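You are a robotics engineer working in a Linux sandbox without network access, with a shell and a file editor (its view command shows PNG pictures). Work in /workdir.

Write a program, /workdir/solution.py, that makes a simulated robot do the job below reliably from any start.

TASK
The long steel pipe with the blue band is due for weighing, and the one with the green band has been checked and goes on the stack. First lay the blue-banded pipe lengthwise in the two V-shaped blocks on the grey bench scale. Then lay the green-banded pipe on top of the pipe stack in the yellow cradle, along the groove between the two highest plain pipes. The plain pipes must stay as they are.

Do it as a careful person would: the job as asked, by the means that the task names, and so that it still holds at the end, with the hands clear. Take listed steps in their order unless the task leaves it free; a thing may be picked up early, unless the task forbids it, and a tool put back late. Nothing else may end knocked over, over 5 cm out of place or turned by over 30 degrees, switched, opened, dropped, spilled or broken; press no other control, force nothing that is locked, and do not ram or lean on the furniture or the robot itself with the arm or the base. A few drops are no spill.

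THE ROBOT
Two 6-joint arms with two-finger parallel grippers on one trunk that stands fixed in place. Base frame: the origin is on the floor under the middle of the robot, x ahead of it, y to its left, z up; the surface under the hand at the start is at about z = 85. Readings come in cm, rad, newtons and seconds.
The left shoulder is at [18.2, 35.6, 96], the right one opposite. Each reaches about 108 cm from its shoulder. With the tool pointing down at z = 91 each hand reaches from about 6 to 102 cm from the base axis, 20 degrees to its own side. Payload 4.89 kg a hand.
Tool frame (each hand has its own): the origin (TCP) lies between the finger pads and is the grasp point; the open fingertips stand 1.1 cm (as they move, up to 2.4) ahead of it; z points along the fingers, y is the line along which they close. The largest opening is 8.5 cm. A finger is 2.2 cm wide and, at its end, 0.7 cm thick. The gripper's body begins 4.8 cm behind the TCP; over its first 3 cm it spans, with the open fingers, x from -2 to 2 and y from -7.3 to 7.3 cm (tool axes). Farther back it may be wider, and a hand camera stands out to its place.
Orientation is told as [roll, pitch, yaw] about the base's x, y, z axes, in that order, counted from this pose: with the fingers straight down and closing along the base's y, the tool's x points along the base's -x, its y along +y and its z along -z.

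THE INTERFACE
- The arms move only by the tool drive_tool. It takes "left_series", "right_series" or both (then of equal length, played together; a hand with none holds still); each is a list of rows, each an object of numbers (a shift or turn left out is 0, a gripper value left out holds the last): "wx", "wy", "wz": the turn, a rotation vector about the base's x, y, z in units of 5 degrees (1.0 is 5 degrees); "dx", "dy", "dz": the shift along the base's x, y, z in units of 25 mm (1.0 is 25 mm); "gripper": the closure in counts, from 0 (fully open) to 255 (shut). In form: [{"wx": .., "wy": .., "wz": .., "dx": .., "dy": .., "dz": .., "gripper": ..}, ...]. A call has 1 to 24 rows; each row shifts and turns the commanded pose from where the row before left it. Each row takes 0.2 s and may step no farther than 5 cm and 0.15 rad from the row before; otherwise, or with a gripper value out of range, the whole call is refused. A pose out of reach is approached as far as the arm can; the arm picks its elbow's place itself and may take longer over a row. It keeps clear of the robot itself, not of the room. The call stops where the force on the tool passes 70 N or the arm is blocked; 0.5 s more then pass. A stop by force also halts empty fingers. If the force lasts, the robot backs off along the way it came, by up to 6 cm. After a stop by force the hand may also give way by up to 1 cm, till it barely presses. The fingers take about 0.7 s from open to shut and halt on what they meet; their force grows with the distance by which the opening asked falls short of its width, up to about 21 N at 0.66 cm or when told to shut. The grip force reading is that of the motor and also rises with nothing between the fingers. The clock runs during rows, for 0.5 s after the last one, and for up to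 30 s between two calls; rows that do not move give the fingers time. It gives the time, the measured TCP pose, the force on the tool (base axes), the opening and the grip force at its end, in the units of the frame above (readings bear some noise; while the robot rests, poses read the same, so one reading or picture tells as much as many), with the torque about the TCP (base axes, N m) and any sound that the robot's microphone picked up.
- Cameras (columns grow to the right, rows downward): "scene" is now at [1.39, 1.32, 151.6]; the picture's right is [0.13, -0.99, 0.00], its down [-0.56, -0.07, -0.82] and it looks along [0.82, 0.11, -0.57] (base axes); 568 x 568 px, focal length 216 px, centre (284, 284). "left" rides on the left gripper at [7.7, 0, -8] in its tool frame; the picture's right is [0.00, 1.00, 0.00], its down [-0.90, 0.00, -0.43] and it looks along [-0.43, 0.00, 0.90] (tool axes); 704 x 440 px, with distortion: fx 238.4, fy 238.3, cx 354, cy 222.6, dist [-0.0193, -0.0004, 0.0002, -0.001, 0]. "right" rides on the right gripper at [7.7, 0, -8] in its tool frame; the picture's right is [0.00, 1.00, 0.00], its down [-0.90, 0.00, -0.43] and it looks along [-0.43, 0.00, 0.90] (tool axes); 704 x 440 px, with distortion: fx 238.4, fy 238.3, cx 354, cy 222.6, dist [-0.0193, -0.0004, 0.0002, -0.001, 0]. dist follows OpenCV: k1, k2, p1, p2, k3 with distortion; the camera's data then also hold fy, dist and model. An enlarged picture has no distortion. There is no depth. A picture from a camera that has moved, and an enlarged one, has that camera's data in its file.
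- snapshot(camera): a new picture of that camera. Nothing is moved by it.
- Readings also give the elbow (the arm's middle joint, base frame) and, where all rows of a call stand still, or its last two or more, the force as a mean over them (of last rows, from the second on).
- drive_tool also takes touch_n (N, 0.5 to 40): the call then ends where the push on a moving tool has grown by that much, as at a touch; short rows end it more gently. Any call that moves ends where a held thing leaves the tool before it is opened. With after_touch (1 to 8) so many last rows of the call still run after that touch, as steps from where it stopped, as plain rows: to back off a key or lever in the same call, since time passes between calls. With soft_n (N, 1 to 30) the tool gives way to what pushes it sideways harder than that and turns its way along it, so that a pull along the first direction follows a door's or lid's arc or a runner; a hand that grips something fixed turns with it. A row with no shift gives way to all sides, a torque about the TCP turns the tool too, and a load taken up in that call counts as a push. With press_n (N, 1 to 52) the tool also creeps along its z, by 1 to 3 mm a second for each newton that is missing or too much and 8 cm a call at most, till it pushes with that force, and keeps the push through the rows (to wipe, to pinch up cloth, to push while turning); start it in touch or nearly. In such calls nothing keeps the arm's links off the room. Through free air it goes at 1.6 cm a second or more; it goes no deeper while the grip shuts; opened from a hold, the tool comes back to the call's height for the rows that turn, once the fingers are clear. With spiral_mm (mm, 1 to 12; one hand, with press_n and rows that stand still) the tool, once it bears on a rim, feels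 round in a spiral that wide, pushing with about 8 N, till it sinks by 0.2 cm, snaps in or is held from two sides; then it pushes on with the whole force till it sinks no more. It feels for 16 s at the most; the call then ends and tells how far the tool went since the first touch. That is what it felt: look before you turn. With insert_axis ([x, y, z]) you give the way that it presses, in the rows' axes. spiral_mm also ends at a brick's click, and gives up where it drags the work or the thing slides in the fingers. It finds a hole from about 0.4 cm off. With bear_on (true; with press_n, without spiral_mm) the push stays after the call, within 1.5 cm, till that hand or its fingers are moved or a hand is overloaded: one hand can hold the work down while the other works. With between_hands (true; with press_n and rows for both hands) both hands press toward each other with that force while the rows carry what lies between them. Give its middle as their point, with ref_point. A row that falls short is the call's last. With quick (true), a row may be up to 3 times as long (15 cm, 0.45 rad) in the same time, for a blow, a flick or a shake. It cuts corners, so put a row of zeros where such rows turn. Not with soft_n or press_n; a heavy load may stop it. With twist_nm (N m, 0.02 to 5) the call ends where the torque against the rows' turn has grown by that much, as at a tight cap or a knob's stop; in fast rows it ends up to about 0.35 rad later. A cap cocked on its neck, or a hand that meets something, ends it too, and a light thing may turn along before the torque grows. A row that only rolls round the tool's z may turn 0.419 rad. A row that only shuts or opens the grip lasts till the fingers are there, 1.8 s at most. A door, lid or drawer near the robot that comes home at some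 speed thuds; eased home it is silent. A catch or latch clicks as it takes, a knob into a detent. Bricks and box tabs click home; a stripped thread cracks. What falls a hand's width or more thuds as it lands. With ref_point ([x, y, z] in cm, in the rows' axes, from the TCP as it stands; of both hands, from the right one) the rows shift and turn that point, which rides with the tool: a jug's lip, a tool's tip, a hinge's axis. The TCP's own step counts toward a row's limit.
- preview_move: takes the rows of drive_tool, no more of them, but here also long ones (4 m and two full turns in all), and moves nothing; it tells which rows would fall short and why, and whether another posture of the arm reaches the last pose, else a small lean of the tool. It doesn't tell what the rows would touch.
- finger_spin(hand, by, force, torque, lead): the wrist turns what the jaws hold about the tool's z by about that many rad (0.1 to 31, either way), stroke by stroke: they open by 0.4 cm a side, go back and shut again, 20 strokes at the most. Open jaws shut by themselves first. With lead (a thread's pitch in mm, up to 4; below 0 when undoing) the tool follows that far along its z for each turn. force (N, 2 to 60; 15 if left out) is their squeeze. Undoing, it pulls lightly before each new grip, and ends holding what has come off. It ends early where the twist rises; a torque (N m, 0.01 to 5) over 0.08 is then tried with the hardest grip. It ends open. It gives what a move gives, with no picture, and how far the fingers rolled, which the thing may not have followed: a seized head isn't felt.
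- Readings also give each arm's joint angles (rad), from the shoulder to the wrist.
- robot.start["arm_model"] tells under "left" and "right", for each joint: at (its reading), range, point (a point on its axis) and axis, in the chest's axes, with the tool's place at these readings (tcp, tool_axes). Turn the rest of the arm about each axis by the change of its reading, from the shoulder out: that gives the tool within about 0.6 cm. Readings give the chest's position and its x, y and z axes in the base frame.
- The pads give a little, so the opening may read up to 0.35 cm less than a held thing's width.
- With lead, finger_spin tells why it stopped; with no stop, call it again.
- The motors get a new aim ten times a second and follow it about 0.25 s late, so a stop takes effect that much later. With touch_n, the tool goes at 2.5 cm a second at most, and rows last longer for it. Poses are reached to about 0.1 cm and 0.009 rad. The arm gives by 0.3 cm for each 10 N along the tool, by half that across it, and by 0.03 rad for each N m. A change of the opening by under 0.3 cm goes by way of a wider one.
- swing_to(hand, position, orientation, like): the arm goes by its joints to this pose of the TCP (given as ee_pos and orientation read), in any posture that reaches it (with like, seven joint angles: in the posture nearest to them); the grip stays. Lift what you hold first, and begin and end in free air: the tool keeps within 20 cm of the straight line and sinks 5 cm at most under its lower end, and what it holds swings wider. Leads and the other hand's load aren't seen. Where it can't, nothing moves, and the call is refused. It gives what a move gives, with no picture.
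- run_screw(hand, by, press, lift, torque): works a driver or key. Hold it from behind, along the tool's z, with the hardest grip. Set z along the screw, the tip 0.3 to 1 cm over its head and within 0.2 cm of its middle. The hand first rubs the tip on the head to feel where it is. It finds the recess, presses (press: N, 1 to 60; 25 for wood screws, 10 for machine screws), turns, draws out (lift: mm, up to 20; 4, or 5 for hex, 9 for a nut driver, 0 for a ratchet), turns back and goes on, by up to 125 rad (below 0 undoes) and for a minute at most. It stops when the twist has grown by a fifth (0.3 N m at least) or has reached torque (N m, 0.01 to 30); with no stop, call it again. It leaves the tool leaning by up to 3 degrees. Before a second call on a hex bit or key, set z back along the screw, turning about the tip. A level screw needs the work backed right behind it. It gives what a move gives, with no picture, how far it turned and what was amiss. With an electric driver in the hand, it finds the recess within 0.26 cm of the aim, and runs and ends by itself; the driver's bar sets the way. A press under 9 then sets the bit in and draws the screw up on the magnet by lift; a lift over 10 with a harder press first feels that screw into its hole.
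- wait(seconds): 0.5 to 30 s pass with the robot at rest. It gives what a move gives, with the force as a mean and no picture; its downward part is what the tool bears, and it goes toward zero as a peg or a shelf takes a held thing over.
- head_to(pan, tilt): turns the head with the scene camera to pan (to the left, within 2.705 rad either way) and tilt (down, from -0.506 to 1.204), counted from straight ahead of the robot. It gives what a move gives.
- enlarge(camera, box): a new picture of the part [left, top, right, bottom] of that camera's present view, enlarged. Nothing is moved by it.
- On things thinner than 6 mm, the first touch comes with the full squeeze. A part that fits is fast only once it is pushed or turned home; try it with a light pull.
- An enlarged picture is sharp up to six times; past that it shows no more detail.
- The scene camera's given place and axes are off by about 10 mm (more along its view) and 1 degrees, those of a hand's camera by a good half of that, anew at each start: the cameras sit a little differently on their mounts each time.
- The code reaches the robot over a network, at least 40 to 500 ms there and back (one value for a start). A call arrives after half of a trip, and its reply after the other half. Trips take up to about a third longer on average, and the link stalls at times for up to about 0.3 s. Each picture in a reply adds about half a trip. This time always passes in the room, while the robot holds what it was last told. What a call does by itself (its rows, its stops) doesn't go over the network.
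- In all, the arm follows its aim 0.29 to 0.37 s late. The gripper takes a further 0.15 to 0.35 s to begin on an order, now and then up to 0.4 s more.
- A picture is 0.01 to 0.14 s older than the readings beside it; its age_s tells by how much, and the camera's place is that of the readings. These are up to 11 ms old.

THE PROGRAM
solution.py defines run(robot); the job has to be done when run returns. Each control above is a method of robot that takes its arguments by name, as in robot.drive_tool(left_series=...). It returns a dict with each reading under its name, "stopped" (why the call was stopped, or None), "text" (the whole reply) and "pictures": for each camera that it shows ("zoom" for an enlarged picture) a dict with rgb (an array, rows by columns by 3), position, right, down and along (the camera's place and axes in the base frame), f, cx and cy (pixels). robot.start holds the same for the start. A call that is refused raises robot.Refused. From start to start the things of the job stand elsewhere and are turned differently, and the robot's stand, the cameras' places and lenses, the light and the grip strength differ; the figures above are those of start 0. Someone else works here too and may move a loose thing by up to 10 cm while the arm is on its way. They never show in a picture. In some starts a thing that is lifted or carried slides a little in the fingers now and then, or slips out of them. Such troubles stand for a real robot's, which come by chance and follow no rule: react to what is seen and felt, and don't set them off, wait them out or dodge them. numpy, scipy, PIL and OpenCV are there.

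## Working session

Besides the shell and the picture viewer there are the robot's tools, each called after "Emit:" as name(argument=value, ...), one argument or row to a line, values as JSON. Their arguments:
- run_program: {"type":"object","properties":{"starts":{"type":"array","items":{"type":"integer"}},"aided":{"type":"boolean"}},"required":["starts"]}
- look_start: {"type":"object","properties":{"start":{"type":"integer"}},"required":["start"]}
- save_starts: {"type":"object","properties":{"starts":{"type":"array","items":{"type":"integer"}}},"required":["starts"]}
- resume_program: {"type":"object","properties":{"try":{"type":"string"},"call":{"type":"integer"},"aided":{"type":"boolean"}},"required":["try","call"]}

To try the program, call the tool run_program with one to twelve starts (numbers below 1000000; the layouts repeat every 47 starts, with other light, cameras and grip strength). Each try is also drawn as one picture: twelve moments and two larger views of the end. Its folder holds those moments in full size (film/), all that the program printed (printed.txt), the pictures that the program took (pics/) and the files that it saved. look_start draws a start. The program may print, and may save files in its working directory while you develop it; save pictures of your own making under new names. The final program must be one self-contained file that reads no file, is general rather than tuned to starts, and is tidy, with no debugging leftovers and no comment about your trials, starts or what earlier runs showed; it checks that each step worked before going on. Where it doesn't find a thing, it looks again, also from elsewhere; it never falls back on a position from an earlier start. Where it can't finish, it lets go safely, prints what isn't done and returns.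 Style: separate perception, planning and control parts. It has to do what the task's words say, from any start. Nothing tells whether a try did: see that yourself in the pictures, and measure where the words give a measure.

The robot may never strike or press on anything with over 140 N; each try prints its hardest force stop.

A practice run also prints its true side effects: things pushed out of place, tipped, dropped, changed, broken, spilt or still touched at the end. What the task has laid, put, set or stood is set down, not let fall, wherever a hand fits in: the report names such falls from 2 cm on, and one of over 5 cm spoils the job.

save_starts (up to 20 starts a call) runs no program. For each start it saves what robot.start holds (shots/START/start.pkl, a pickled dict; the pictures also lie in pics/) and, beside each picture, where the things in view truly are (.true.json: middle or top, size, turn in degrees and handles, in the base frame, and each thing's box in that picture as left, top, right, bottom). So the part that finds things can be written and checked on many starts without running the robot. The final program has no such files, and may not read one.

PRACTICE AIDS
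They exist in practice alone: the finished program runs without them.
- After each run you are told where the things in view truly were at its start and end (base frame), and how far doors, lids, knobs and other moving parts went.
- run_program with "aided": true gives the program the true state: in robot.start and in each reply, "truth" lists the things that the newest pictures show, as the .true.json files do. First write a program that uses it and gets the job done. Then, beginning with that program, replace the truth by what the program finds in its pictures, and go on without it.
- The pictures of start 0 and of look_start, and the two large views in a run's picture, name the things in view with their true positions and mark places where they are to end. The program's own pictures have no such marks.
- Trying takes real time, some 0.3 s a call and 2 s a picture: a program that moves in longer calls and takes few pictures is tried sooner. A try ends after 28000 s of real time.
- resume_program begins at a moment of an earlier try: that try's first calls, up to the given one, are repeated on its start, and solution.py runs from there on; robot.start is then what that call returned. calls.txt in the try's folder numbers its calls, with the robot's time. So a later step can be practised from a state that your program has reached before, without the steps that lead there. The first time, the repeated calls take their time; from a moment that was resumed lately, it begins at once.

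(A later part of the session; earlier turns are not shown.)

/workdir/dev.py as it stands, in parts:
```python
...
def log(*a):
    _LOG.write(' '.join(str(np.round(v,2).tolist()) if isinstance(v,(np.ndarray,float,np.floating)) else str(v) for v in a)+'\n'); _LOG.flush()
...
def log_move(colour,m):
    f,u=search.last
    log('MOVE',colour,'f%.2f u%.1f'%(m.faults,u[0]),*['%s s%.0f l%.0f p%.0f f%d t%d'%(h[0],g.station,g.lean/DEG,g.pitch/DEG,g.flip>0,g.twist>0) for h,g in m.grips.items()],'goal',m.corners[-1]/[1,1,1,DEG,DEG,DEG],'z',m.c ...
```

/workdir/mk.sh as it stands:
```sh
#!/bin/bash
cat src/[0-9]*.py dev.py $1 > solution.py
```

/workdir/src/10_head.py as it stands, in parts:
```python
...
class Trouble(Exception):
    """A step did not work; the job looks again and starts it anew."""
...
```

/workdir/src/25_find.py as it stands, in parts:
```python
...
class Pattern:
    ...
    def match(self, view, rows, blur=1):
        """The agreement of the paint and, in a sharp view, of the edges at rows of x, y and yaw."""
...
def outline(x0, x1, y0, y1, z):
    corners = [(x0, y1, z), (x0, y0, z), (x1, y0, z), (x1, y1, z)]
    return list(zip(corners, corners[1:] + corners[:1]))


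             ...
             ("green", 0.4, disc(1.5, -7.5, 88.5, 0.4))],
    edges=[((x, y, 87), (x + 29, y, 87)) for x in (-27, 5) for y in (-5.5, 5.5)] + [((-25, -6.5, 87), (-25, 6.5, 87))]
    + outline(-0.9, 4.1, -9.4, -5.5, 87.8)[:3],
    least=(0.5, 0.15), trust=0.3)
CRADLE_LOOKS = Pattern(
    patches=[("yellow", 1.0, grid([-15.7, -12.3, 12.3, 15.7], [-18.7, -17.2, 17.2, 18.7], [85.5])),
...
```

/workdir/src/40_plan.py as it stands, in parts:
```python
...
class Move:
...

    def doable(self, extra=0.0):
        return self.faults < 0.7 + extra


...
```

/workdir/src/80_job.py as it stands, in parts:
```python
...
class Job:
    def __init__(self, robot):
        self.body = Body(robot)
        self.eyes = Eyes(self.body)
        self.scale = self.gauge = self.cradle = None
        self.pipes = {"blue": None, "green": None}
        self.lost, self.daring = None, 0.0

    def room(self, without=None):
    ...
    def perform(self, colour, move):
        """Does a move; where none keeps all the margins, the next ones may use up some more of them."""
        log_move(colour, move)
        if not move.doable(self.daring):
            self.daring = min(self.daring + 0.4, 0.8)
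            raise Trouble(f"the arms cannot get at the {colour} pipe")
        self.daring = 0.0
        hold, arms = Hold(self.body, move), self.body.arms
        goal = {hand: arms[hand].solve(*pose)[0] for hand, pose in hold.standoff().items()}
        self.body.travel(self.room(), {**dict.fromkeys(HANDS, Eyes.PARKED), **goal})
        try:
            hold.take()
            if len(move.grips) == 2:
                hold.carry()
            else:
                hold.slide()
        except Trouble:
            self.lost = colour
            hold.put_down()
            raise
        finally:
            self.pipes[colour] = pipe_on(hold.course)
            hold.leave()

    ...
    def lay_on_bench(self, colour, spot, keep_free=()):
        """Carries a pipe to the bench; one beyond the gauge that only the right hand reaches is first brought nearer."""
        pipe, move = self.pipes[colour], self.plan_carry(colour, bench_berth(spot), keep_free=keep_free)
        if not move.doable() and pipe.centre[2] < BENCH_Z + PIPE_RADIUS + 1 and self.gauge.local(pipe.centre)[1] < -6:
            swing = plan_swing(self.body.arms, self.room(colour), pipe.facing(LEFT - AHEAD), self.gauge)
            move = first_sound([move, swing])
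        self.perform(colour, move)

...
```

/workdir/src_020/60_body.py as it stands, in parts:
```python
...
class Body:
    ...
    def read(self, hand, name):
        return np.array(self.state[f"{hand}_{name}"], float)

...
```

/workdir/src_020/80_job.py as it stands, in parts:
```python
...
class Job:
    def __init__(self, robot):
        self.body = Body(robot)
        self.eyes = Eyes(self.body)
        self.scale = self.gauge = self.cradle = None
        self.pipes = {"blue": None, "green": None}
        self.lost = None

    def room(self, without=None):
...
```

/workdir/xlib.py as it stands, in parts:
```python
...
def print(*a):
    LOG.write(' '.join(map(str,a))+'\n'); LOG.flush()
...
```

```bash
cd /workdir; python - <<'E'
s=open('src/25_find.py').read()
a=s.index('    edges=[((x, y, 87), (x + 29'); b=s.index('CRADLE_LOOKS')
s=s[:a]+'''    edges=[((x, y, z), (x + 29, y, z)) for x in (-27, 5) for y in (-5.5, 5.5) for z in (85, 87)]
    + [((x, 0, 89), (x, y, 93.2)) for x in (-11.5, -8.5) for y in (-4.2, 4.2)]
    + [((-25, -6.5, 87), (-25, 6.5, 87))] + outline(-0.9, 4.1, -9.4, -5.5, 87.8)[:3],
    least=(0.4, 0.15), trust=0.25)
'''+s[b:]
open('src/25_find.py','w').write(s)
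s=open('src/40_plan.py').read()
s=s.replace('''    def doable(self, extra=0.0):
        return self.faults < 0.7 + extra
''','''    def easy(self):
        return self.faults < 0.7

    def possible(self):
        return self.faults < 1.5
''')
open('src/40_plan.py','w').write(s)
s=open('src/80_job.py').read()
s=s.replace("        self.lost, self.daring = None, 0.0\n","        self.lost = None\n")
s=s.replace('''        """Does a move; where none keeps all the margins, the next ones may use up some more of them."""
        log_move(colour, move)
        if not move.doable(self.daring):
            self.daring = min(self.daring + 0.4, 0.8)
            raise Trouble(f"the arms cannot get at the {colour} pipe")
        self.daring = 0.0
''','''        log_move(colour, move)
        if not move.possible():
            raise Trouble(f"the arms cannot get at the {colour} pipe")
''').replace('.doable()','.easy()')
open('src/80_job.py','w').write(s)
E
cat > e5.py <<'E'
import glob,re,numpy as np
rows=[]
for f in sorted(glob.glob('runs/019*/log.txt')+glob.glob('runs/02*/log.txt')):
    cur=None
    for l in open(f):
        if l.startswith('MOVE'):
            st=[float(x) for x in re.findall(r' s(-?\d+)',l)]; cur=None
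            if len(st)==2: cur=dict(f=f[5:-8],seq=[],out=False,jam=None); rows.append(cur)
        if cur is None: continue
        m=re.match(r'  (\d+) (\S+) L (\S+) (\S+) (\S+) F.*? T(\S+) o(\S+) R (\S+) (\S+) (\S+) F.*? T(\S+) o(\S+) \| \[(\S+), (\S+), (\S+)\]',l)
        if not m: continue
        a=np.array(m.groups()[2:],float); w=-st[1]/(st[0]-st[1]); d=a[12]-(w*a[2]+(1-w)*a[7])
        v=np.array([abs(a[3]),a[4],abs(a[8]),a[9]])
        if m[2] in('_twist/take',) or (m[2]=='_twist/_tighten' and not cur['seq']): cur['jam']=v
        elif m[2].startswith('_lead') and not cur['out']:
            if min(v[1],v[3])<7.6: cur['out']=True
            else: cur['seq'].append((v-cur['jam'],d))
print(len(rows),sum(r['out'] for r in rows))
for r in rows:
    if not r['seq']: continue
    o=[min(v[1],v[3]) for v,d in r['seq']]; t=[min(v[0],v[2]) for v,d in r['seq']]; D=[d for v,d in r['seq']]
    if r['out'] or min(o)<-0.055 or min(t)<-1.05: print(r['f'],'OUT' if r['out'] else '   ',' | '.join('%d %.1f %d'%(round(100*a),b,round(10*c)) for a,b,c in zip(o,t,D)))
E
python e5.py
```

```text
198 7
019_start1     2 -1.3 8 | 10 -0.6 6 | 10 -0.8 6 | 10 -1.1 5 | 10 -0.6 5
019_start1     5 -0.8 8 | 10 -1.3 5 | 10 -1.9 0 | 10 -1.1 -1 | 13 -1.1 0 | 13 -1.4 0
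019_start16     0 -1.1 9 | 0 -0.2 9 | 0 0.0 8 | 0 0.1 8
019_start24     1 -0.9 9 | 9 -1.8 7 | 9 -1.0 7 | 9 -1.0 7 | 11 -1.1 4 | 11 -1.3 3
019_start24     0 -0.7 7 | 0 -0.7 6 | 3 -0.8 2 | 3 -0.5 2 | 3 -0.6 1 | 3 -1.1 1
019_start27 OUT 0 -0.7 9 | 0 -1.9 6 | 5 -2.2 2
019_start27     12 -0.3 9 | 12 -0.4 5 | 17 -1.1 1 | 17 -1.3 1
019_start27 OUT 0 -0.2 -6 | 0 0.0 -6
019_start43     6 -0.9 5 | 6 -1.0 0 | 6 -1.1 -5 | 6 -1.4 -5 | 6 -0.6 -5
019_start43     6 -1.0 0 | 14 -1.5 -2 | 14 -0.9 -2 | 14 -1.2 -2 | 14 -1.2 -3
019_start6     0 -1.4 8 | 2 -0.2 8 | 3 -0.2 8 | 3 -0.2 8 | 3 -0.3 9
019_start9     0 -0.8 3 | 0 -0.8 2 | -23 -1.5 -5
019_start9     3 -0.3 6 | 3 0.4 5 | 3 0.5 0 | -1 -1.7 -7
019_start9     5 -0.4 9 | 8 -1.1 7 | 8 -1.0 7 | 11 -1.1 6 | 11 -1.4 7
020_start10     0 -0.4 9 | -6 -0.8 6 | -6 -0.2 2 | -6 -0.6 1
020_start10     0 -0.3 10 | 0 -0.3 9 | -7 0.1 6 | -7 0.2 1 | -7 0.1 2
020_start13     11 -0.9 8 | 11 -0.9 5 | 11 -1.2 6 | 11 -0.3 5 | 11 -0.7 7
020_start13     0 -0.3 9 | 0 0.1 9 | -2 -1.2 3 | -4 -0.9 1 | 1 -0.3 2
020_start13     1 -0.6 8 | -4 -0.6 6 | 2 -1.3 1 | 2 -0.4 1
020_start14 OUT 0 0.1 7 | 0 0.2 4 | 1 -0.1 -7
020_start14     -6 0.3 6 | -6 0.4 2 | -3 0.2 2 | -6 -0.6 0 | -1 -1.0 0
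020_start14 OUT 0 -0.6 3 | 0 -0.5 3 | 8 -0.5 3 | -11 -1.1 -3
020_start27     5 -0.3 10 | 11 -0.9 5 | 11 -1.1 -2 | 11 -0.8 -2
020_start27     0 -1.2 8 | 0 -0.9 4 | 18 -1.5 1 | 18 -1.2 -3 | 18 -1.4 -4
020_start28     9 -1.0 10 | 9 -1.0 9 | 10 -1.3 8 | 10 -1.2 7 | 10 -1.3 7
020_start30 OUT 0 -0.9 8 | 0 -0.6 8 | 0 -1.0 8 | -4 -1.2 8
020_start30     0 -0.4 6 | 0 -0.5 6 | -5 -1.6 6 | -5 -1.1 7 | -5 -0.9 6
020_start31     0 -0.2 9 | -7 -0.3 8 | -7 -0.6 8 | -3 0.5 8
020_start33     -3 -0.8 7 | 0 -0.7 7 | -6 -0.8 8 | -6 -0.7 6 | -6 -0.5 5
020_start43     0 -0.2 8 | 0 -0.2 7 | 0 -0.3 8 | -17 -2.4 4 | -14 -1.0 3 | -14 -0.9 3
020_start43     0 -0.1 9 | -6 -0.6 6 | -6 -0.7 3 | -6 -1.1 4
020_start43     6 -1.2 8 | 6 -1.1 8 | 6 -1.4 7 | 3 -1.4 6 | 3 -0.8 5
020_start43     6 -0.6 9 | 3 -0.9 6 | 3 -2.5 0 | 4 -0.5 -3 | 4 -0.4 -3
020_start9     0 -0.2 9 | -8 -0.4 7 | -2 -0.1 3 | -2 -0.2 3
022_start163     0 -0.1 9 | -10 -0.9 7 | -16 -1.3 2
022_start163     2 -0.8 7 | -7 -0.8 -1 | -2 -0.6 -3 | -10 -0.7 -2 | -10 -0.8 -3
022_start166     0 -0.5 8 | 0 -0.5 9 | -6 -0.2 3 | -2 -0.7 0 | -2 -0.6 0
022_start166     0 -1.1 9 | -7 -1.0 6 | -7 -1.1 3 | -7 -0.8 3 | -7 -0.9 3
022_start167     0 -0.1 9 | 0 -0.2 9 | -8 -0.1 3 | -1 0.2 3 | -1 0.1 3
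022_start167     -6 -0.9 8 | 0 0.2 7 | 0 0.3 4 | -6 0.2 4 | 0 0.1 3
022_start175     10 -0.8 9 | 10 -1.0 9 | 10 -1.0 8 | 10 -1.2 8
022_start175     5 -0.8 8 | 5 -0.8 8 | 5 -0.9 8 | 2 -0.8 9 | 9 -1.1 8
022_start176     2 -1.5 8 | 2 -0.9 8 | 2 -0.8 7 | 2 0.0 7 | 12 -0.4 7
022_start176     0 -0.5 9 | 0 -0.6 9 | 0 -2.3 -2 | -3 -0.1 -1 | -3 -0.7 -2 | -3 -0.7 -2
022_start178     0 0.2 9 | 0 0.2 8 | -7 0.1 9 | 0 0.5 8 | 0 0.4 8
022_start179     0 -0.5 7 | 0 -0.6 7 | -7 -0.1 2 | -7 -0.2 1 | -7 -0.2 -2
022_start180     13 -0.7 7 | 13 -0.8 6 | 13 -0.8 5 | 11 -0.9 0 | 11 -1.3 0
022_start180     8 -0.6 10 | 19 -1.5 4 | 19 -1.4 0 | 19 -1.5 0
022_start180     5 -0.9 7 | 5 -1.0 7 | 8 -1.4 5 | 19 -1.5 -1 | 19 -1.9 0
022_start183     0 -0.3 9 | 0 -0.7 7 | -10 -0.6 3 | -10 -0.7 2 | -10 -0.8 2
022_start183     3 -0.3 9 | -10 -1.8 4 | -8 -0.9 3 | -5 -0.9 2 | -3 -1.4 2
023_start163     0 -1.2 7 | 1 -0.5 3 | 4 -0.5 -3 | 1 -0.6 -3 | 6 -0.7 -3
023_start163     0 -0.2 8 | 0 -0.2 7 | -8 0.0 8 | -1 0.2 3 | -1 0.2 3
023_start177     3 -0.2 9 | 3 -0.3 8 | 9 -1.2 3 | 9 0.1 2 | 9 0.3 2
023_start177     6 -0.8 8 | 6 -0.9 9 | 13 -1.3 3 | 11 -1.1 2 | 11 -1.2 2
023_start177     0 -0.3 8 | -6 -0.5 8 | -6 -0.4 8 | -6 0.0 0 | -6 -0.3 1
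023_start183     4 -0.5 8 | 6 -0.8 9 | 6 -1.3 2 | 9 -1.2 -2 | 9 -1.4 -3
023_start183     2 -0.5 9 | -6 -1.0 6 | 2 -1.0 4 | 2 -1.0 4
023_start185     -3 -1.3 8 | -1 -0.8 6 | 0 -0.8 6 | 0 -0.9 5 | 0 -0.9 5
025_start155     2 -1.0 34 | 2 -1.0 34 | 0 -1.2 20
025_start155     -7 -0.2 8 | -7 -0.5 9 | -7 -0.3 7 | -8 -0.5 5 | -8 -0.6 4
025_start163 OUT 0 -0.1 8
025_start163     0 -0.5 6 | -8 -1.1 1 | -8 -1.1 1 | -8 -1.1 0
025_start163 OUT 0 -0.8 8 | -22 -1.0 2
025_start183     2 -0.8 8 | 2 -0.8 8 | 2 -1.0 1 | -12 -0.9 -2 | -12 -1.2 -2
```

```bash
cd /workdir; python final.py; grep -n "doable\|daring\|log(\|trace(\|\.last\|truth\|open(" solution.py; python -c "
import ast;ast.parse(open('solution.py').read());print('ok')"; cp solution.py clean_026.py; rm -rf src_026; cp -r src src_026; python -c "print([(n,n%47) for n in (275,249,244,258,281,239,254,266,283,295,308,321)])"
```

```text
lines 1502 longest 132
unused []
undefined []
185:        self.shade = np.log(self._balanced(rgb.astype(np.float32)) + 0.03)
254:        grey = np.log(view.sample(view.grey.astype(np.float32), plane) + 20)
ok
[(275, 40), (249, 14), (244, 9), (258, 23), (281, 46), (239, 4), (254, 19), (266, 31), (283, 1), (295, 13), (308, 26), (321, 39)]
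```

Emit:
run_program(
  starts=[275,249,244,258,281,239,254,266,283,295,308,321],
)

```text
start 275: the program ran to its end; ended at 660 s after 244 calls; force stops 0; side effects: none; picture: runs/026_start275/film.png
truly, at the start (base frame, cm): blue-marked steel pipe middle [75.8, 40.0, 110.9], turned -90.0 degrees; scale cradle top [56.4, -51.6, 92.3], turned -93.0 degrees; green-marked steel pipe middle [79.6, -45.2, 88.8], turned -108.0 degrees; gauge anvil middle [52.0, -30.0, 93.0], slid to -0.0 (shut 0.0, open 6.2)
truly, at the end (base frame, cm): blue-marked steel pipe middle [55.6, -51.6, 96.2], turned 87.0 degrees; scale cradle top [56.4, -51.6, 92.3], turned -93.0 degrees; green-marked steel pipe middle [75.5, 40.0, 110.9], turned 90.0 degrees; tare key middle [41.2, -63.3, 89.6], slid to -0.0 (shut 0.0, open 0.4); scale power key middle [41.0, -67.3, 89.6], slid to -0.0 (shut 0.0, open 0.4); bench scale middle [54.0, -58.0, 89.6], turned -93.0 degrees
truly, parts that move: gauge anvil slides from 0 (shut) to 62 (open) mm: -0 at the start, -0 to -0 on the way, -0 at the end; gauge power key slides from 0 (shut) to 4 (open) mm: -0 at the start, -0 to -0 on the way, -0 at the end; tare key slides from 0 (shut) to 4 (open) mm: -0 at the start, -0 to -0 on the way, -0 at the end; scale power key slides from 0 (shut) to 4 (open) mm: -0 at the start, -0 to -0 on the way, -0 at the end; degreaser spray trigger turns from 0 (shut) to 20 (open) degrees: -0 at the start, -0 to -0 on the way, -0 at the end; deburrer hood turns from 0 (shut) to 100 (open) degrees: -0 at the start, -0 to -0 on the way, -0 at the end; wire wheel turns from 0 (shut) to 360 (open) degrees: 0 at the start, 0 to 0 on the way, 0 at the end; deburrer switch turns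 from -9 (shut) to 9 (open) degrees: -9 at the start, -9 to -9 on the way, -9 at the end
Done: the blue pipe lies in the scale's V-blocks and the green one on the stack.

start 249: the program ran to its end; ended at 488 s after 192 calls; force stops 1, the hardest at 70 N; side effects: none; picture: runs/026_start249/film.png
truly, at the start (base frame, cm): blue-marked steel pipe middle [75.8, 40.0, 110.9], turned -90.0 degrees; scale cradle top [63.7, -50.9, 92.3], turned -90.0 degrees; green-marked steel pipe middle [79.4, -34.5, 92.6], turned 116.0 degrees; pipe stack top top [76.0, 40.0, 107.1], turned -90.0 degrees
truly, at the end (base frame, cm): blue-marked steel pipe middle [62.6, -51.7, 96.2], turned 92.0 degrees; scale cradle top [63.4, -51.7, 92.3], turned -88.0 degrees; green-marked steel pipe middle [76.2, 40.0, 111.0], turned -90.0 degrees; tare key middle [49.4, -64.7, 89.6], slid to -0.0 (shut 0.0, open 0.4); scale power key middle [49.5, -68.7, 89.6], slid to -0.0 (shut 0.0, open 0.4)
truly, parts that move: gauge anvil slides from 0 (shut) to 62 (open) mm: -0 at the start, -0 to -0 on the way, -0 at the end; tare key slides from 0 (shut) to 4 (open) mm: -0 at the start, -0 to -0 on the way, -0 at the end; scale power key slides from 0 (shut) to 4 (open) mm: -0 at the start, -0 to -0 on the way, -0 at the end; gauge power key slides from 0 (shut) to 4 (open) mm: 3.3 at the start, -0 to 3.3 on the way, -0 at the end; degreaser spray trigger turns from 0 (shut) to 20 (open) degrees: -0 at the start, -0 to -0 on the way, -0 at the end; left bench drawer slides from 0 (shut) to 340 (open) mm: 0 at the start, 0 to 0 on the way, 0 at the end; deburrer hood turns from 0 (shut) to 100 (open) degrees: -0 at the start, -0 to -0 on the way, -0 at the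 end; deburrer switch turns from -9 (shut) to 9 (open) degrees: -9 at the start, -9 to -9 on the way, -9 at the end
Done: the blue pipe lies in the scale's V-blocks and the green one on the stack.

start 244: the program ran to its end; ended at 526 s after 211 calls; force stops 0; side effects: none; picture: runs/026_start244/film.png
truly, at the start (base frame, cm): blue-marked steel pipe middle [75.8, 40.0, 110.9], turned -90.0 degrees; scale cradle top [90.8, -50.6, 92.3], turned -90.0 degrees; green-marked steel pipe middle [79.8, -33.8, 92.6], turned -105.0 degrees; pipe stack top top [76.0, 40.0, 107.1], turned -90.0 degrees; gauge anvil middle [52.0, -30.0, 93.0], slid to -0.0 (shut 0.0, open 6.2)
truly, at the end (base frame, cm): blue-marked steel pipe middle [86.9, -50.6, 96.2], turned 90.0 degrees; scale cradle top [90.8, -50.6, 92.3], turned -90.0 degrees; green-marked steel pipe middle [76.1, 40.0, 110.9], turned 90.0 degrees
truly, parts that move: gauge anvil slides from 0 (shut) to 62 (open) mm: -0 at the start, -0 to -0 on the way, -0 at the end; gauge power key slides from 0 (shut) to 4 (open) mm: -0 at the start, -0 to -0 on the way, -0 at the end; tare key slides from 0 (shut) to 4 (open) mm: -0 at the start, -0 to -0 on the way, -0 at the end; scale power key slides from 0 (shut) to 4 (open) mm: -0 at the start, -0 to -0 on the way, -0 at the end; degreaser spray trigger turns from 0 (shut) to 20 (open) degrees: -0 at the start, -0 to -0 on the way, -0 at the end; left bench drawer slides from 0 (shut) to 340 (open) mm: 0 at the start, 0 to 0 on the way, 0 at the end; deburrer hood turns from 0 (shut) to 100 (open) degrees: -0 at the start, -0 to -0 on the way, -0 at the end; wire wheel turns from 0 (shut) to 360 (open) degrees: 0 at the start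, 0 to 0 on the way, 0 at the end
Done: the blue pipe lies in the scale's V-blocks and the green one on the stack.

start 258: the program ran to its end; ended at 591 s after 231 calls; force stops 0; side effects: none; picture: runs/026_start258/film.png
truly, at the start (base frame, cm): blue-marked steel pipe middle [75.8, 45.0, 110.9], turned -90.0 degrees; scale cradle top [90.9, -45.5, 92.3], turned -90.0 degrees; green-marked steel pipe middle [79.8, -25.0, 94.4], turned -90.0 degrees; pipe stack top top [76.0, 45.0, 107.1], turned -90.0 degrees; gauge anvil middle [52.0, -25.0, 93.0], slid to -0.0 (shut 0.0, open 6.2)
truly, at the end (base frame, cm): blue-marked steel pipe middle [87.2, -45.5, 96.2], turned 90.0 degrees; green-marked steel pipe middle [75.8, 45.0, 111.0], turned 90.0 degrees
truly, parts that move: gauge anvil slides from 0 (shut) to 62 (open) mm: -0 at the start, -0 to -0 on the way, -0 at the end; gauge power key slides from 0 (shut) to 4 (open) mm: -0 at the start, -0 to -0 on the way, -0 at the end; tare key slides from 0 (shut) to 4 (open) mm: -0 at the start, -0 to -0 on the way, -0 at the end; scale power key slides from 0 (shut) to 4 (open) mm: -0 at the start, -0 to -0 on the way, -0 at the end; left bench drawer slides from 0 (shut) to 340 (open) mm: 0 at the start, 0 to 0 on the way, 0 at the end; deburrer hood turns from 0 (shut) to 100 (open) degrees: -0 at the start, -0 to -0 on the way, -0 at the end; degreaser spray trigger turns from 0 (shut) to 20 (open) degrees: -0 at the start, -0 to -0 on the way, -0 at the end; wire wheel turns from 0 (shut) to 360 (open) degrees: 0 at the start, 0 to 0 on the way, 0 at the end
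Done: the blue pipe lies in the scale's V-blocks and the green one on the stack.

start 281: the program ran to its end; ended at 623 s after 222 calls; force stops 1, the hardest at 70 N; side effects: none; picture: runs/026_start281/film.png
truly, at the start (base frame, cm): blue-marked steel pipe middle [80.8, 40.0, 110.9], turned -90.0 degrees; scale cradle top [93.9, -50.6, 92.3], turned -90.0 degrees; green-marked steel pipe middle [82.9, -33.5, 92.9], turned 39.0 degrees
truly, at the end (base frame, cm): blue-marked steel pipe middle [91.9, -50.6, 96.2], turned 90.0 degrees; green-marked steel pipe middle [81.2, 40.0, 110.9], turned -90.0 degrees
truly, parts that move: gauge anvil slides from 0 (shut) to 62 (open) mm: -0 at the start, -0 to -0 on the way, -0 at the end; gauge power key slides from 0 (shut) to 4 (open) mm: -0 at the start, -0 to -0 on the way, -0 at the end; tare key slides from 0 (shut) to 4 (open) mm: -0 at the start, -0 to -0 on the way, -0 at the end; scale power key slides from 0 (shut) to 4 (open) mm: -0 at the start, -0 to -0 on the way, -0 at the end; left bench drawer slides from 0 (shut) to 340 (open) mm: 0 at the start, 0 to 0 on the way, 0 at the end; deburrer hood turns from 0 (shut) to 100 (open) degrees: -0 at the start, -0 to -0 on the way, -0 at the end; degreaser spray trigger turns from 0 (shut) to 20 (open) degrees: -0 at the start, -0 to -0 on the way, -0 at the end; wire wheel turns from 0 (shut) to 360 (open) degrees: 0 at the start, 0 to 0 on the way, 0 at the end
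Done: the blue pipe lies in the scale's V-blocks and the green one on the stack.

start 239: the program ran to its end; ended at 557 s after 229 calls; force stops 0; side effects: none; picture: runs/026_start239/film.png
truly, at the start (base frame, cm): blue-marked steel pipe middle [75.8, 40.0, 110.9], turned -90.0 degrees; scale cradle top [74.0, -57.7, 92.3], turned -90.0 degrees; green-marked steel pipe middle [73.6, -26.6, 90.3], turned 169.0 degrees; pipe stack top top [76.0, 40.0, 107.1], turned -90.0 degrees
truly, at the end (base frame, cm): blue-marked steel pipe middle [73.2, -57.7, 96.2], turned 90.0 degrees; scale cradle top [74.0, -57.7, 92.3], turned -90.0 degrees; green-marked steel pipe middle [76.1, 40.0, 110.9], turned 90.0 degrees; tare key middle [59.5, -70.2, 89.6], slid to -0.0 (shut 0.0, open 0.4)
truly, parts that move: gauge anvil slides from 0 (shut) to 62 (open) mm: -0 at the start, -0 to -0 on the way, -0 at the end; tare key slides from 0 (shut) to 4 (open) mm: -0 at the start, -0 to -0 on the way, -0 at the end; scale power key slides from 0 (shut) to 4 (open) mm: -0 at the start, -0 to -0 on the way, -0 at the end; gauge power key slides from 0 (shut) to 4 (open) mm: -0 at the start, -0 to -0 on the way, -0 at the end; degreaser spray trigger turns from 0 (shut) to 20 (open) degrees: -0 at the start, -0 to -0 on the way, -0 at the end; left bench drawer slides from 0 (shut) to 340 (open) mm: 0 at the start, 0 to 0 on the way, 0 at the end; deburrer hood turns from 0 (shut) to 100 (open) degrees: -0 at the start, -0 to -0 on the way, -0 at the end; deburrer switch turns from -9 (shut) to 9 (open) degrees: -9 at the start, -9 to -9 on the way, -9 at the end
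Done: the blue pipe lies in the scale's V-blocks and the green one on the stack.

start 254: the program ran to its end; ended at 492 s after 203 calls; force stops 0; side effects: none; picture: runs/026_start254/film.png
truly, at the start (base frame, cm): blue-marked steel pipe middle [75.8, 45.0, 110.9], turned -90.0 degrees; scale cradle top [54.4, -45.5, 92.3], turned -90.0 degrees; green-marked steel pipe middle [72.4, -25.2, 90.5], turned 31.0 degrees; pipe stack top top [76.0, 45.0, 107.1], turned -90.0 degrees; gauge anvil middle [52.0, -25.0, 93.0], slid to -0.0 (shut 0.0, open 6.2)
truly, at the end (base frame, cm): blue-marked steel pipe middle [54.3, -45.5, 96.2], turned 90.0 degrees; scale cradle top [54.4, -45.5, 92.3], turned -90.0 degrees; green-marked steel pipe middle [76.0, 45.0, 111.0], turned -90.0 degrees; scale power key middle [39.9, -62.0, 89.6], slid to -0.0 (shut 0.0, open 0.4); tare key middle [39.9, -58.0, 89.6], slid to -0.0 (shut 0.0, open 0.4); bench scale middle [52.4, -52.0, 89.6], turned -90.0 degrees
truly, parts that move: gauge anvil slides from 0 (shut) to 62 (open) mm: -0 at the start, -0 to -0 on the way, -0 at the end; tare key slides from 0 (shut) to 4 (open) mm: -0 at the start, -0 to -0 on the way, -0 at the end; scale power key slides from 0 (shut) to 4 (open) mm: -0 at the start, -0 to -0 on the way, -0 at the end; deburrer hood turns from 0 (shut) to 100 (open) degrees: -0 at the start, -0 to -0 on the way, -0 at the end; gauge power key slides from 0 (shut) to 4 (open) mm: -0 at the start, -0 to -0 on the way, -0 at the end; degreaser spray trigger turns from 0 (shut) to 20 (open) degrees: -0 at the start, -0 to -0 on the way, -0 at the end; left bench drawer slides from 0 (shut) to 340 (open) mm: 0 at the start, 0 to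 0 on the way, 0 at the end; right bench drawer slides from 0 (shut) to 340 (open) mm: 0 at the start, 0 to 0 on the way, 0 at the end
Done: the blue pipe lies in the scale's V-blocks and the green one on the stack.

start 266: the program ran to its end; ended at 503 s after 206 calls; force stops 0; side effects: none; picture: runs/026_start266/film.png
truly, at the start (base frame, cm): blue-marked steel pipe middle [75.8, 45.0, 110.9], turned -90.0 degrees; scale cradle top [54.7, -45.5, 92.3], turned -90.0 degrees; green-marked steel pipe middle [72.4, -27.3, 90.6], turned -171.0 degrees; pipe stack top top [76.0, 45.0, 107.1], turned -90.0 degrees; gauge anvil middle [52.0, -25.0, 93.0], slid to -0.0 (shut 0.0, open 6.2)
truly, at the end (base frame, cm): blue-marked steel pipe middle [54.5, -45.5, 96.2], turned 90.0 degrees; scale cradle top [54.7, -45.5, 92.3], turned -90.0 degrees; green-marked steel pipe middle [76.2, 45.0, 111.0], turned 90.0 degrees; scale power key middle [40.3, -62.0, 89.6], slid to -0.0 (shut 0.0, open 0.4); tare key middle [40.3, -58.0, 89.6], slid to -0.0 (shut 0.0, open 0.4); bench scale middle [52.8, -52.0, 89.6], turned -90.0 degrees
truly, parts that move: gauge anvil slides from 0 (shut) to 62 (open) mm: -0 at the start, -0 to -0 on the way, -0 at the end; tare key slides from 0 (shut) to 4 (open) mm: -0 at the start, -0 to -0 on the way, -0 at the end; scale power key slides from 0 (shut) to 4 (open) mm: -0 at the start, -0 to -0 on the way, -0 at the end; deburrer hood turns from 0 (shut) to 100 (open) degrees: -0 at the start, -0 to -0 on the way, -0 at the end; gauge power key slides from 0 (shut) to 4 (open) mm: -0 at the start, -0 to -0 on the way, -0 at the end; degreaser spray trigger turns from 0 (shut) to 20 (open) degrees: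 -0 at the start, -0 to -0 on the way, -0 at the end; left bench drawer slides from 0 (shut) to 340 (open) mm: 0 at the start, 0 to 0 on the way, 0 at the end; right bench drawer slides from 0 (shut) to 340 (open) mm: 0 at the start, 0 to 0 on the way, 0 at the end
Done: the blue pipe lies in the scale's V-blocks and the green one on the stack.

start 283: the program ran to its end; ended at 648 s after 231 calls; force stops 1, the hardest at 70 N; side effects: none; picture: runs/026_start283/film.png
truly, at the start (base frame, cm): blue-marked steel pipe middle [80.8, 45.0, 110.9], turned -90.0 degrees; scale cradle top [88.5, -45.5, 92.3], turned -90.0 degrees; green-marked steel pipe middle [84.8, -25.0, 94.4], turned -90.0 degrees; pipe stack top top [81.0, 45.0, 107.1], turned -90.0 degrees
truly, at the end (base frame, cm): blue-marked steel pipe middle [88.6, -45.5, 96.2], turned 90.0 degrees; green-marked steel pipe middle [81.1, 45.0, 110.9], turned 90.0 degrees
truly, parts that move: gauge anvil slides from 0 (shut) to 62 (open) mm: -0 at the start, -0 to -0 on the way, -0 at the end; tare key slides from 0 (shut) to 4 (open) mm: -0 at the start, -0 to -0 on the way, -0 at the end; scale power key slides from 0 (shut) to 4 (open) mm: -0 at the start, -0 to -0 on the way, -0 at the end; gauge power key slides from 0 (shut) to 4 (open) mm: -0 at the start, -0 to -0 on the way, -0 at the end; left bench drawer slides from 0 (shut) to 340 (open) mm: 0 at the start, 0 to 0 on the way, 0 at the end; deburrer hood turns from 0 (shut) to 100 (open) degrees: -0 at the start, -0 to -0 on the way, -0 at the end; degreaser spray trigger turns from 0 (shut) to 20 (open) degrees: -0 at the start, -0 to -0 on the way, -0 at the end; wire wheel turns from 0 (shut)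 to 360 (open) degrees: 0 at the start, 0 to 0 on the way, 0 at the end
Done: the blue pipe lies in the scale's V-blocks and the green one on the stack.

start 295: the program ran to its end; ended at 592 s after 222 calls; force stops 0; side effects: none; picture: runs/026_start295/film.png
truly, at the start (base frame, cm): blue-marked steel pipe middle [80.8, 45.0, 110.9], turned -90.0 degrees; scale cradle top [79.0, -52.5, 92.3], turned -90.0 degrees; green-marked steel pipe middle [79.3, -23.9, 90.4], turned -20.0 degrees; pipe stack top top [81.0, 45.0, 107.1], turned -90.0 degrees
truly, at the end (base frame, cm): blue-marked steel pipe middle [78.9, -52.5, 96.2], turned 90.0 degrees; scale cradle top [79.0, -52.5, 92.3], turned -90.0 degrees; green-marked steel pipe middle [81.0, 45.0, 111.0], turned -90.0 degrees
truly, parts that move: gauge anvil slides from 0 (shut) to 62 (open) mm: -0 at the start, -0 to -0 on the way, -0 at the end; tare key slides from 0 (shut) to 4 (open) mm: -0 at the start, -0 to -0 on the way, -0 at the end; scale power key slides from 0 (shut) to 4 (open) mm: -0 at the start, -0 to -0 on the way, -0 at the end; gauge power key slides from 0 (shut) to 4 (open) mm: -0 at the start, -0 to -0 on the way, -0 at the end; degreaser spray trigger turns from 0 (shut) to 20 (open) degrees: -0 at the start, -0 to -0 on the way, -0 at the end; left bench drawer slides from 0 (shut) to 340 (open) mm: 0 at the start, 0 to 0 on the way, 0 at the end; deburrer hood turns from 0 (shut) to 100 (open) degrees: -0 at the start, -0 to -0 on the way, -0 at the end; deburrer switch turns from -9 (shut) to 9 (open) degrees: -9 at the start, -9 to -9 on the way, -9 at the end
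Done: the blue pipe lies in the scale's V-blocks and the green one on the stack.

start 308: the program ran to its end; ended at 546 s after 228 calls; force stops 0; side effects: none; picture: runs/026_start308/film.png
truly, at the start (base frame, cm): blue-marked steel pipe middle [75.8, 45.0, 110.9], turned -90.0 degrees; scale cradle top [86.6, -45.5, 92.3], turned -90.0 degrees; green-marked steel pipe middle [79.8, -25.0, 94.4], turned -90.0 degrees; pipe stack top top [76.0, 45.0, 107.1], turned -90.0 degrees; gauge anvil middle [52.0, -25.0, 93.0], slid to -0.0 (shut 0.0, open 6.2)
truly, at the end (base frame, cm): blue-marked steel pipe middle [86.8, -45.5, 96.2], turned 90.0 degrees; scale cradle top [86.6, -45.5, 92.3], turned -90.0 degrees; green-marked steel pipe middle [76.2, 45.0, 111.0], turned 90.0 degrees
truly, parts that move: gauge anvil slides from 0 (shut) to 62 (open) mm: -0 at the start, -0 to -0 on the way, -0 at the end; gauge power key slides from 0 (shut) to 4 (open) mm: -0 at the start, -0 to -0 on the way, -0 at the end; tare key slides from 0 (shut) to 4 (open) mm: -0 at the start, -0 to -0 on the way, -0 at the end; scale power key slides from 0 (shut) to 4 (open) mm: -0 at the start, -0 to -0 on the way, -0 at the end; left bench drawer slides from 0 (shut) to 340 (open) mm: 0 at the start, 0 to 0 on the way, 0 at the end; deburrer hood turns from 0 (shut) to 100 (open) degrees: -0 at the start, -0 to -0 on the way, -0 at the end; degreaser spray trigger turns from 0 (shut) to 20 (open) degrees: -0 at the start, -0 to -0 on the way, -0 at the end; wire wheel turns from 0 (shut) to 360 (open) degrees: 0 at the start, 0 to 0 on the way, 0 at the end
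Done: the blue pipe lies in the scale's V-blocks and the green one on the stack.

start 321: the program ran to its end; ended at 553 s after 220 calls; force stops 1, the hardest at 70 N; side effects: none; picture: runs/026_start321/film.png
truly, at the start (base frame, cm): blue-marked steel pipe middle [80.8, 40.0, 110.9], turned -90.0 degrees; scale cradle top [83.0, -50.5, 92.3], turned -90.0 degrees; green-marked steel pipe middle [84.9, -30.0, 94.4], turned -90.0 degrees
truly, at the end (base frame, cm): blue-marked steel pipe middle [83.1, -50.5, 96.2], turned 90.0 degrees; green-marked steel pipe middle [81.1, 40.0, 111.0], turned 90.0 degrees
truly, parts that move: gauge anvil slides from 0 (shut) to 62 (open) mm: -0 at the start, -0 to -0 on the way, -0 at the end; tare key slides from 0 (shut) to 4 (open) mm: -0 at the start, -0 to -0 on the way, -0 at the end; gauge power key slides from 0 (shut) to 4 (open) mm: -0 at the start, -0 to -0 on the way, -0 at the end; scale power key slides from 0 (shut) to 4 (open) mm: -0 at the start, -0 to -0 on the way, -0 at the end; left bench drawer slides from 0 (shut) to 340 (open) mm: 0 at the start, 0 to 0 on the way, 0 at the end; deburrer hood turns from 0 (shut) to 100 (open) degrees: -0 at the start, -0 to -0 on the way, -0 at the end; wire wheel turns from 0 (shut) to 360 (open) degrees: 0 at the start, 0 to 0 on the way, 0 at the end; degreaser spray trigger turns from 0 (shut) to 20 (open) degrees: -0 at the start, -0 to -0 on the way, -0 at the end
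Done: the blue pipe lies in the scale's V-blocks and the green one on the stack.
```

```bash
cd /workdir; cmp solution.py clean_026.py && echo same; ls runs/026_start244 runs/026_start244/film; head -c 600 runs/026_start249/calls.txt; echo; for n in 249 281 283 321; do echo == $n; grep -n -i -B2 -A2 "limit" runs/026_start$n/calls.txt | cut -c1-200; done
```

```text
same
runs/026_start244:
calls.txt
film
film.png
pics
printed.txt
solution.py

runs/026_start244/film:
00_0s.png
01_27s.png
02_56s.png
03_85s.png
04_117s.png
05_142s.png
06_201s.png
07_244s.png
08_307s.png
09_361s.png
10_451s.png
11_526s.png
1 3.2 s drive_tool
2 3.4 s snapshot
3 3.7 s snapshot
4 7.7 s drive_tool
5 7.8 s snapshot
6 8.1 s snapshot
7 12.3 s drive_tool
8 12.4 s snapshot
9 12.7 s snapshot
10 16.9 s drive_tool
11 17.0 s snapshot
12 17.3 s snapshot
13 29.1 s drive_tool
14 29.3 s snapshot
15 32.5 s drive_tool
16 32.6 s snapshot
17 38.2 s drive_tool
18 40.0 s drive_tool
19 45.5 s drive_tool
20 46.9 s drive_tool
21 49.3 s drive_tool
22 52.4 s drive_tool
23 53.8 s drive_tool
24 57.0 s drive_tool
25 60.2 s drive_tool
26 63.4 s drive_tool
27 65.0 s drive_tool
28 66.3 s drive_tool
29 69.0 s drive_tool
30 71.6 s drive_tool
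31 74
== 249
== 281
== 283
== 321
```

View /workdir/runs/026_start244/film.png

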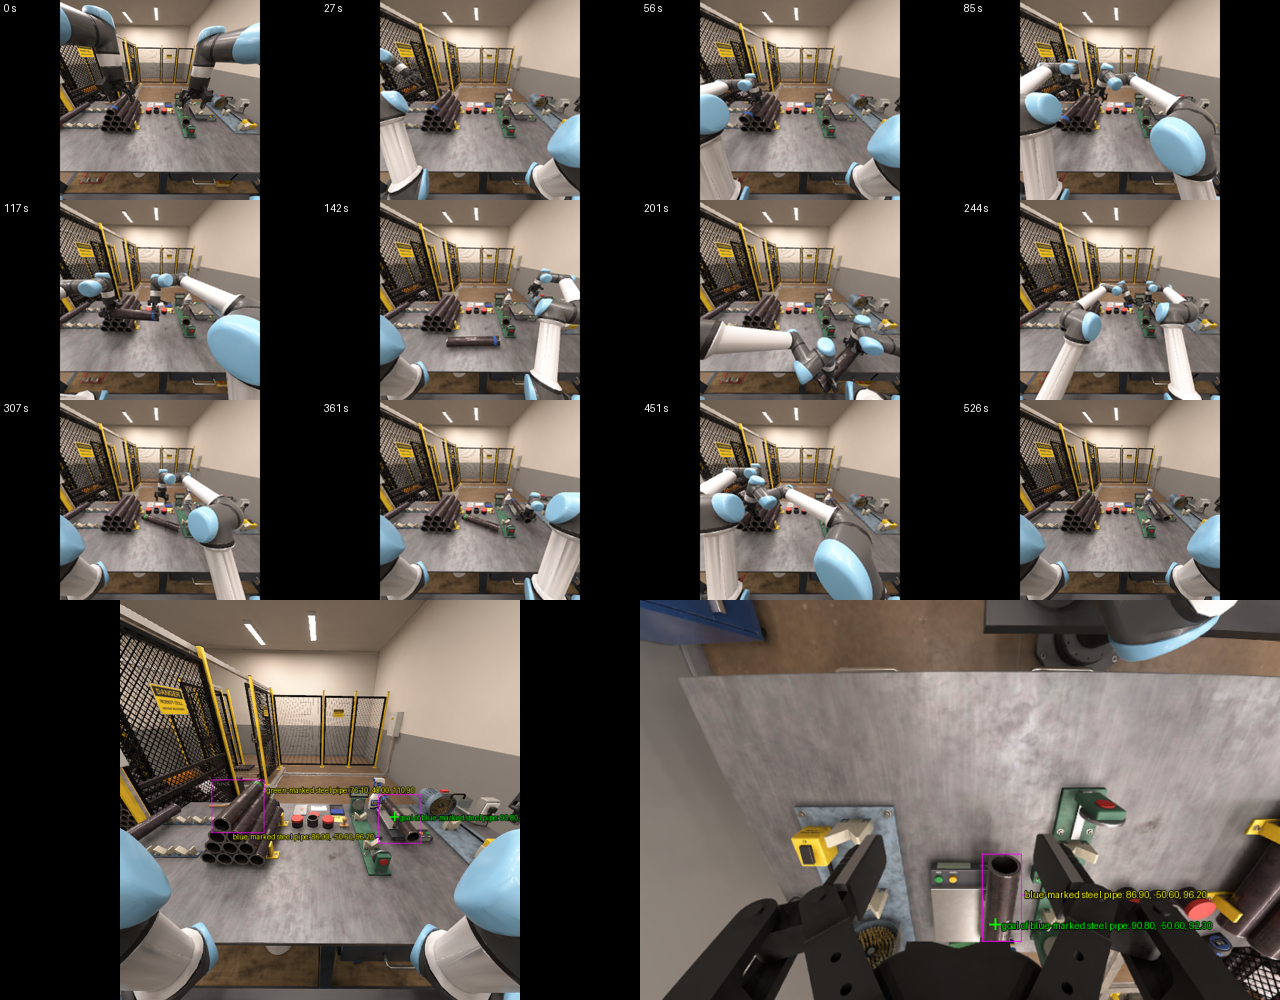

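```bash
cd /workdir; ls runs/026_start244/pics | tail -12; cat > e6.py <<'E'
import cv2,glob,numpy as np
f=sorted(glob.glob('runs/026_start244/pics/*right.png'))[-4:]
ims=[cv2.imread(x) for x in f]
cv2.imwrite('pics/a.png',np.vstack([np.hstack(ims[:2]),np.hstack(ims[2:])]))
E
python e6.py
```

```text
237_left.json
237_left.png
239_left.json
239_left.png
241_right.json
241_right.png
243_right.json
243_right.png
245_right.json
245_right.png
247_right.json
247_right.png
```

View /workdir/pics/a.png

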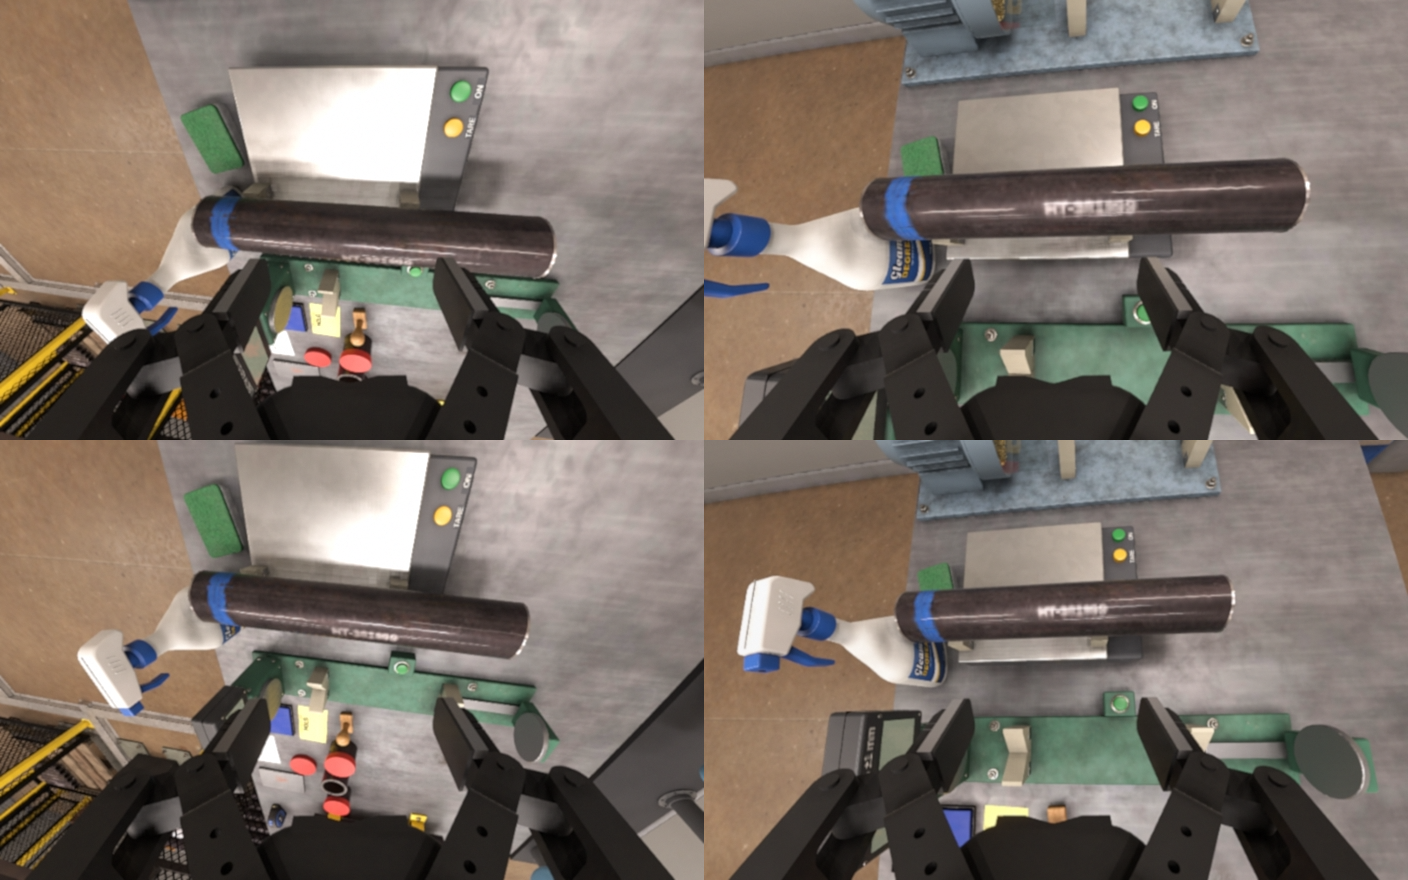

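```bash
cd /workdir; ./mk.sh; echo built
```

```text
built
```

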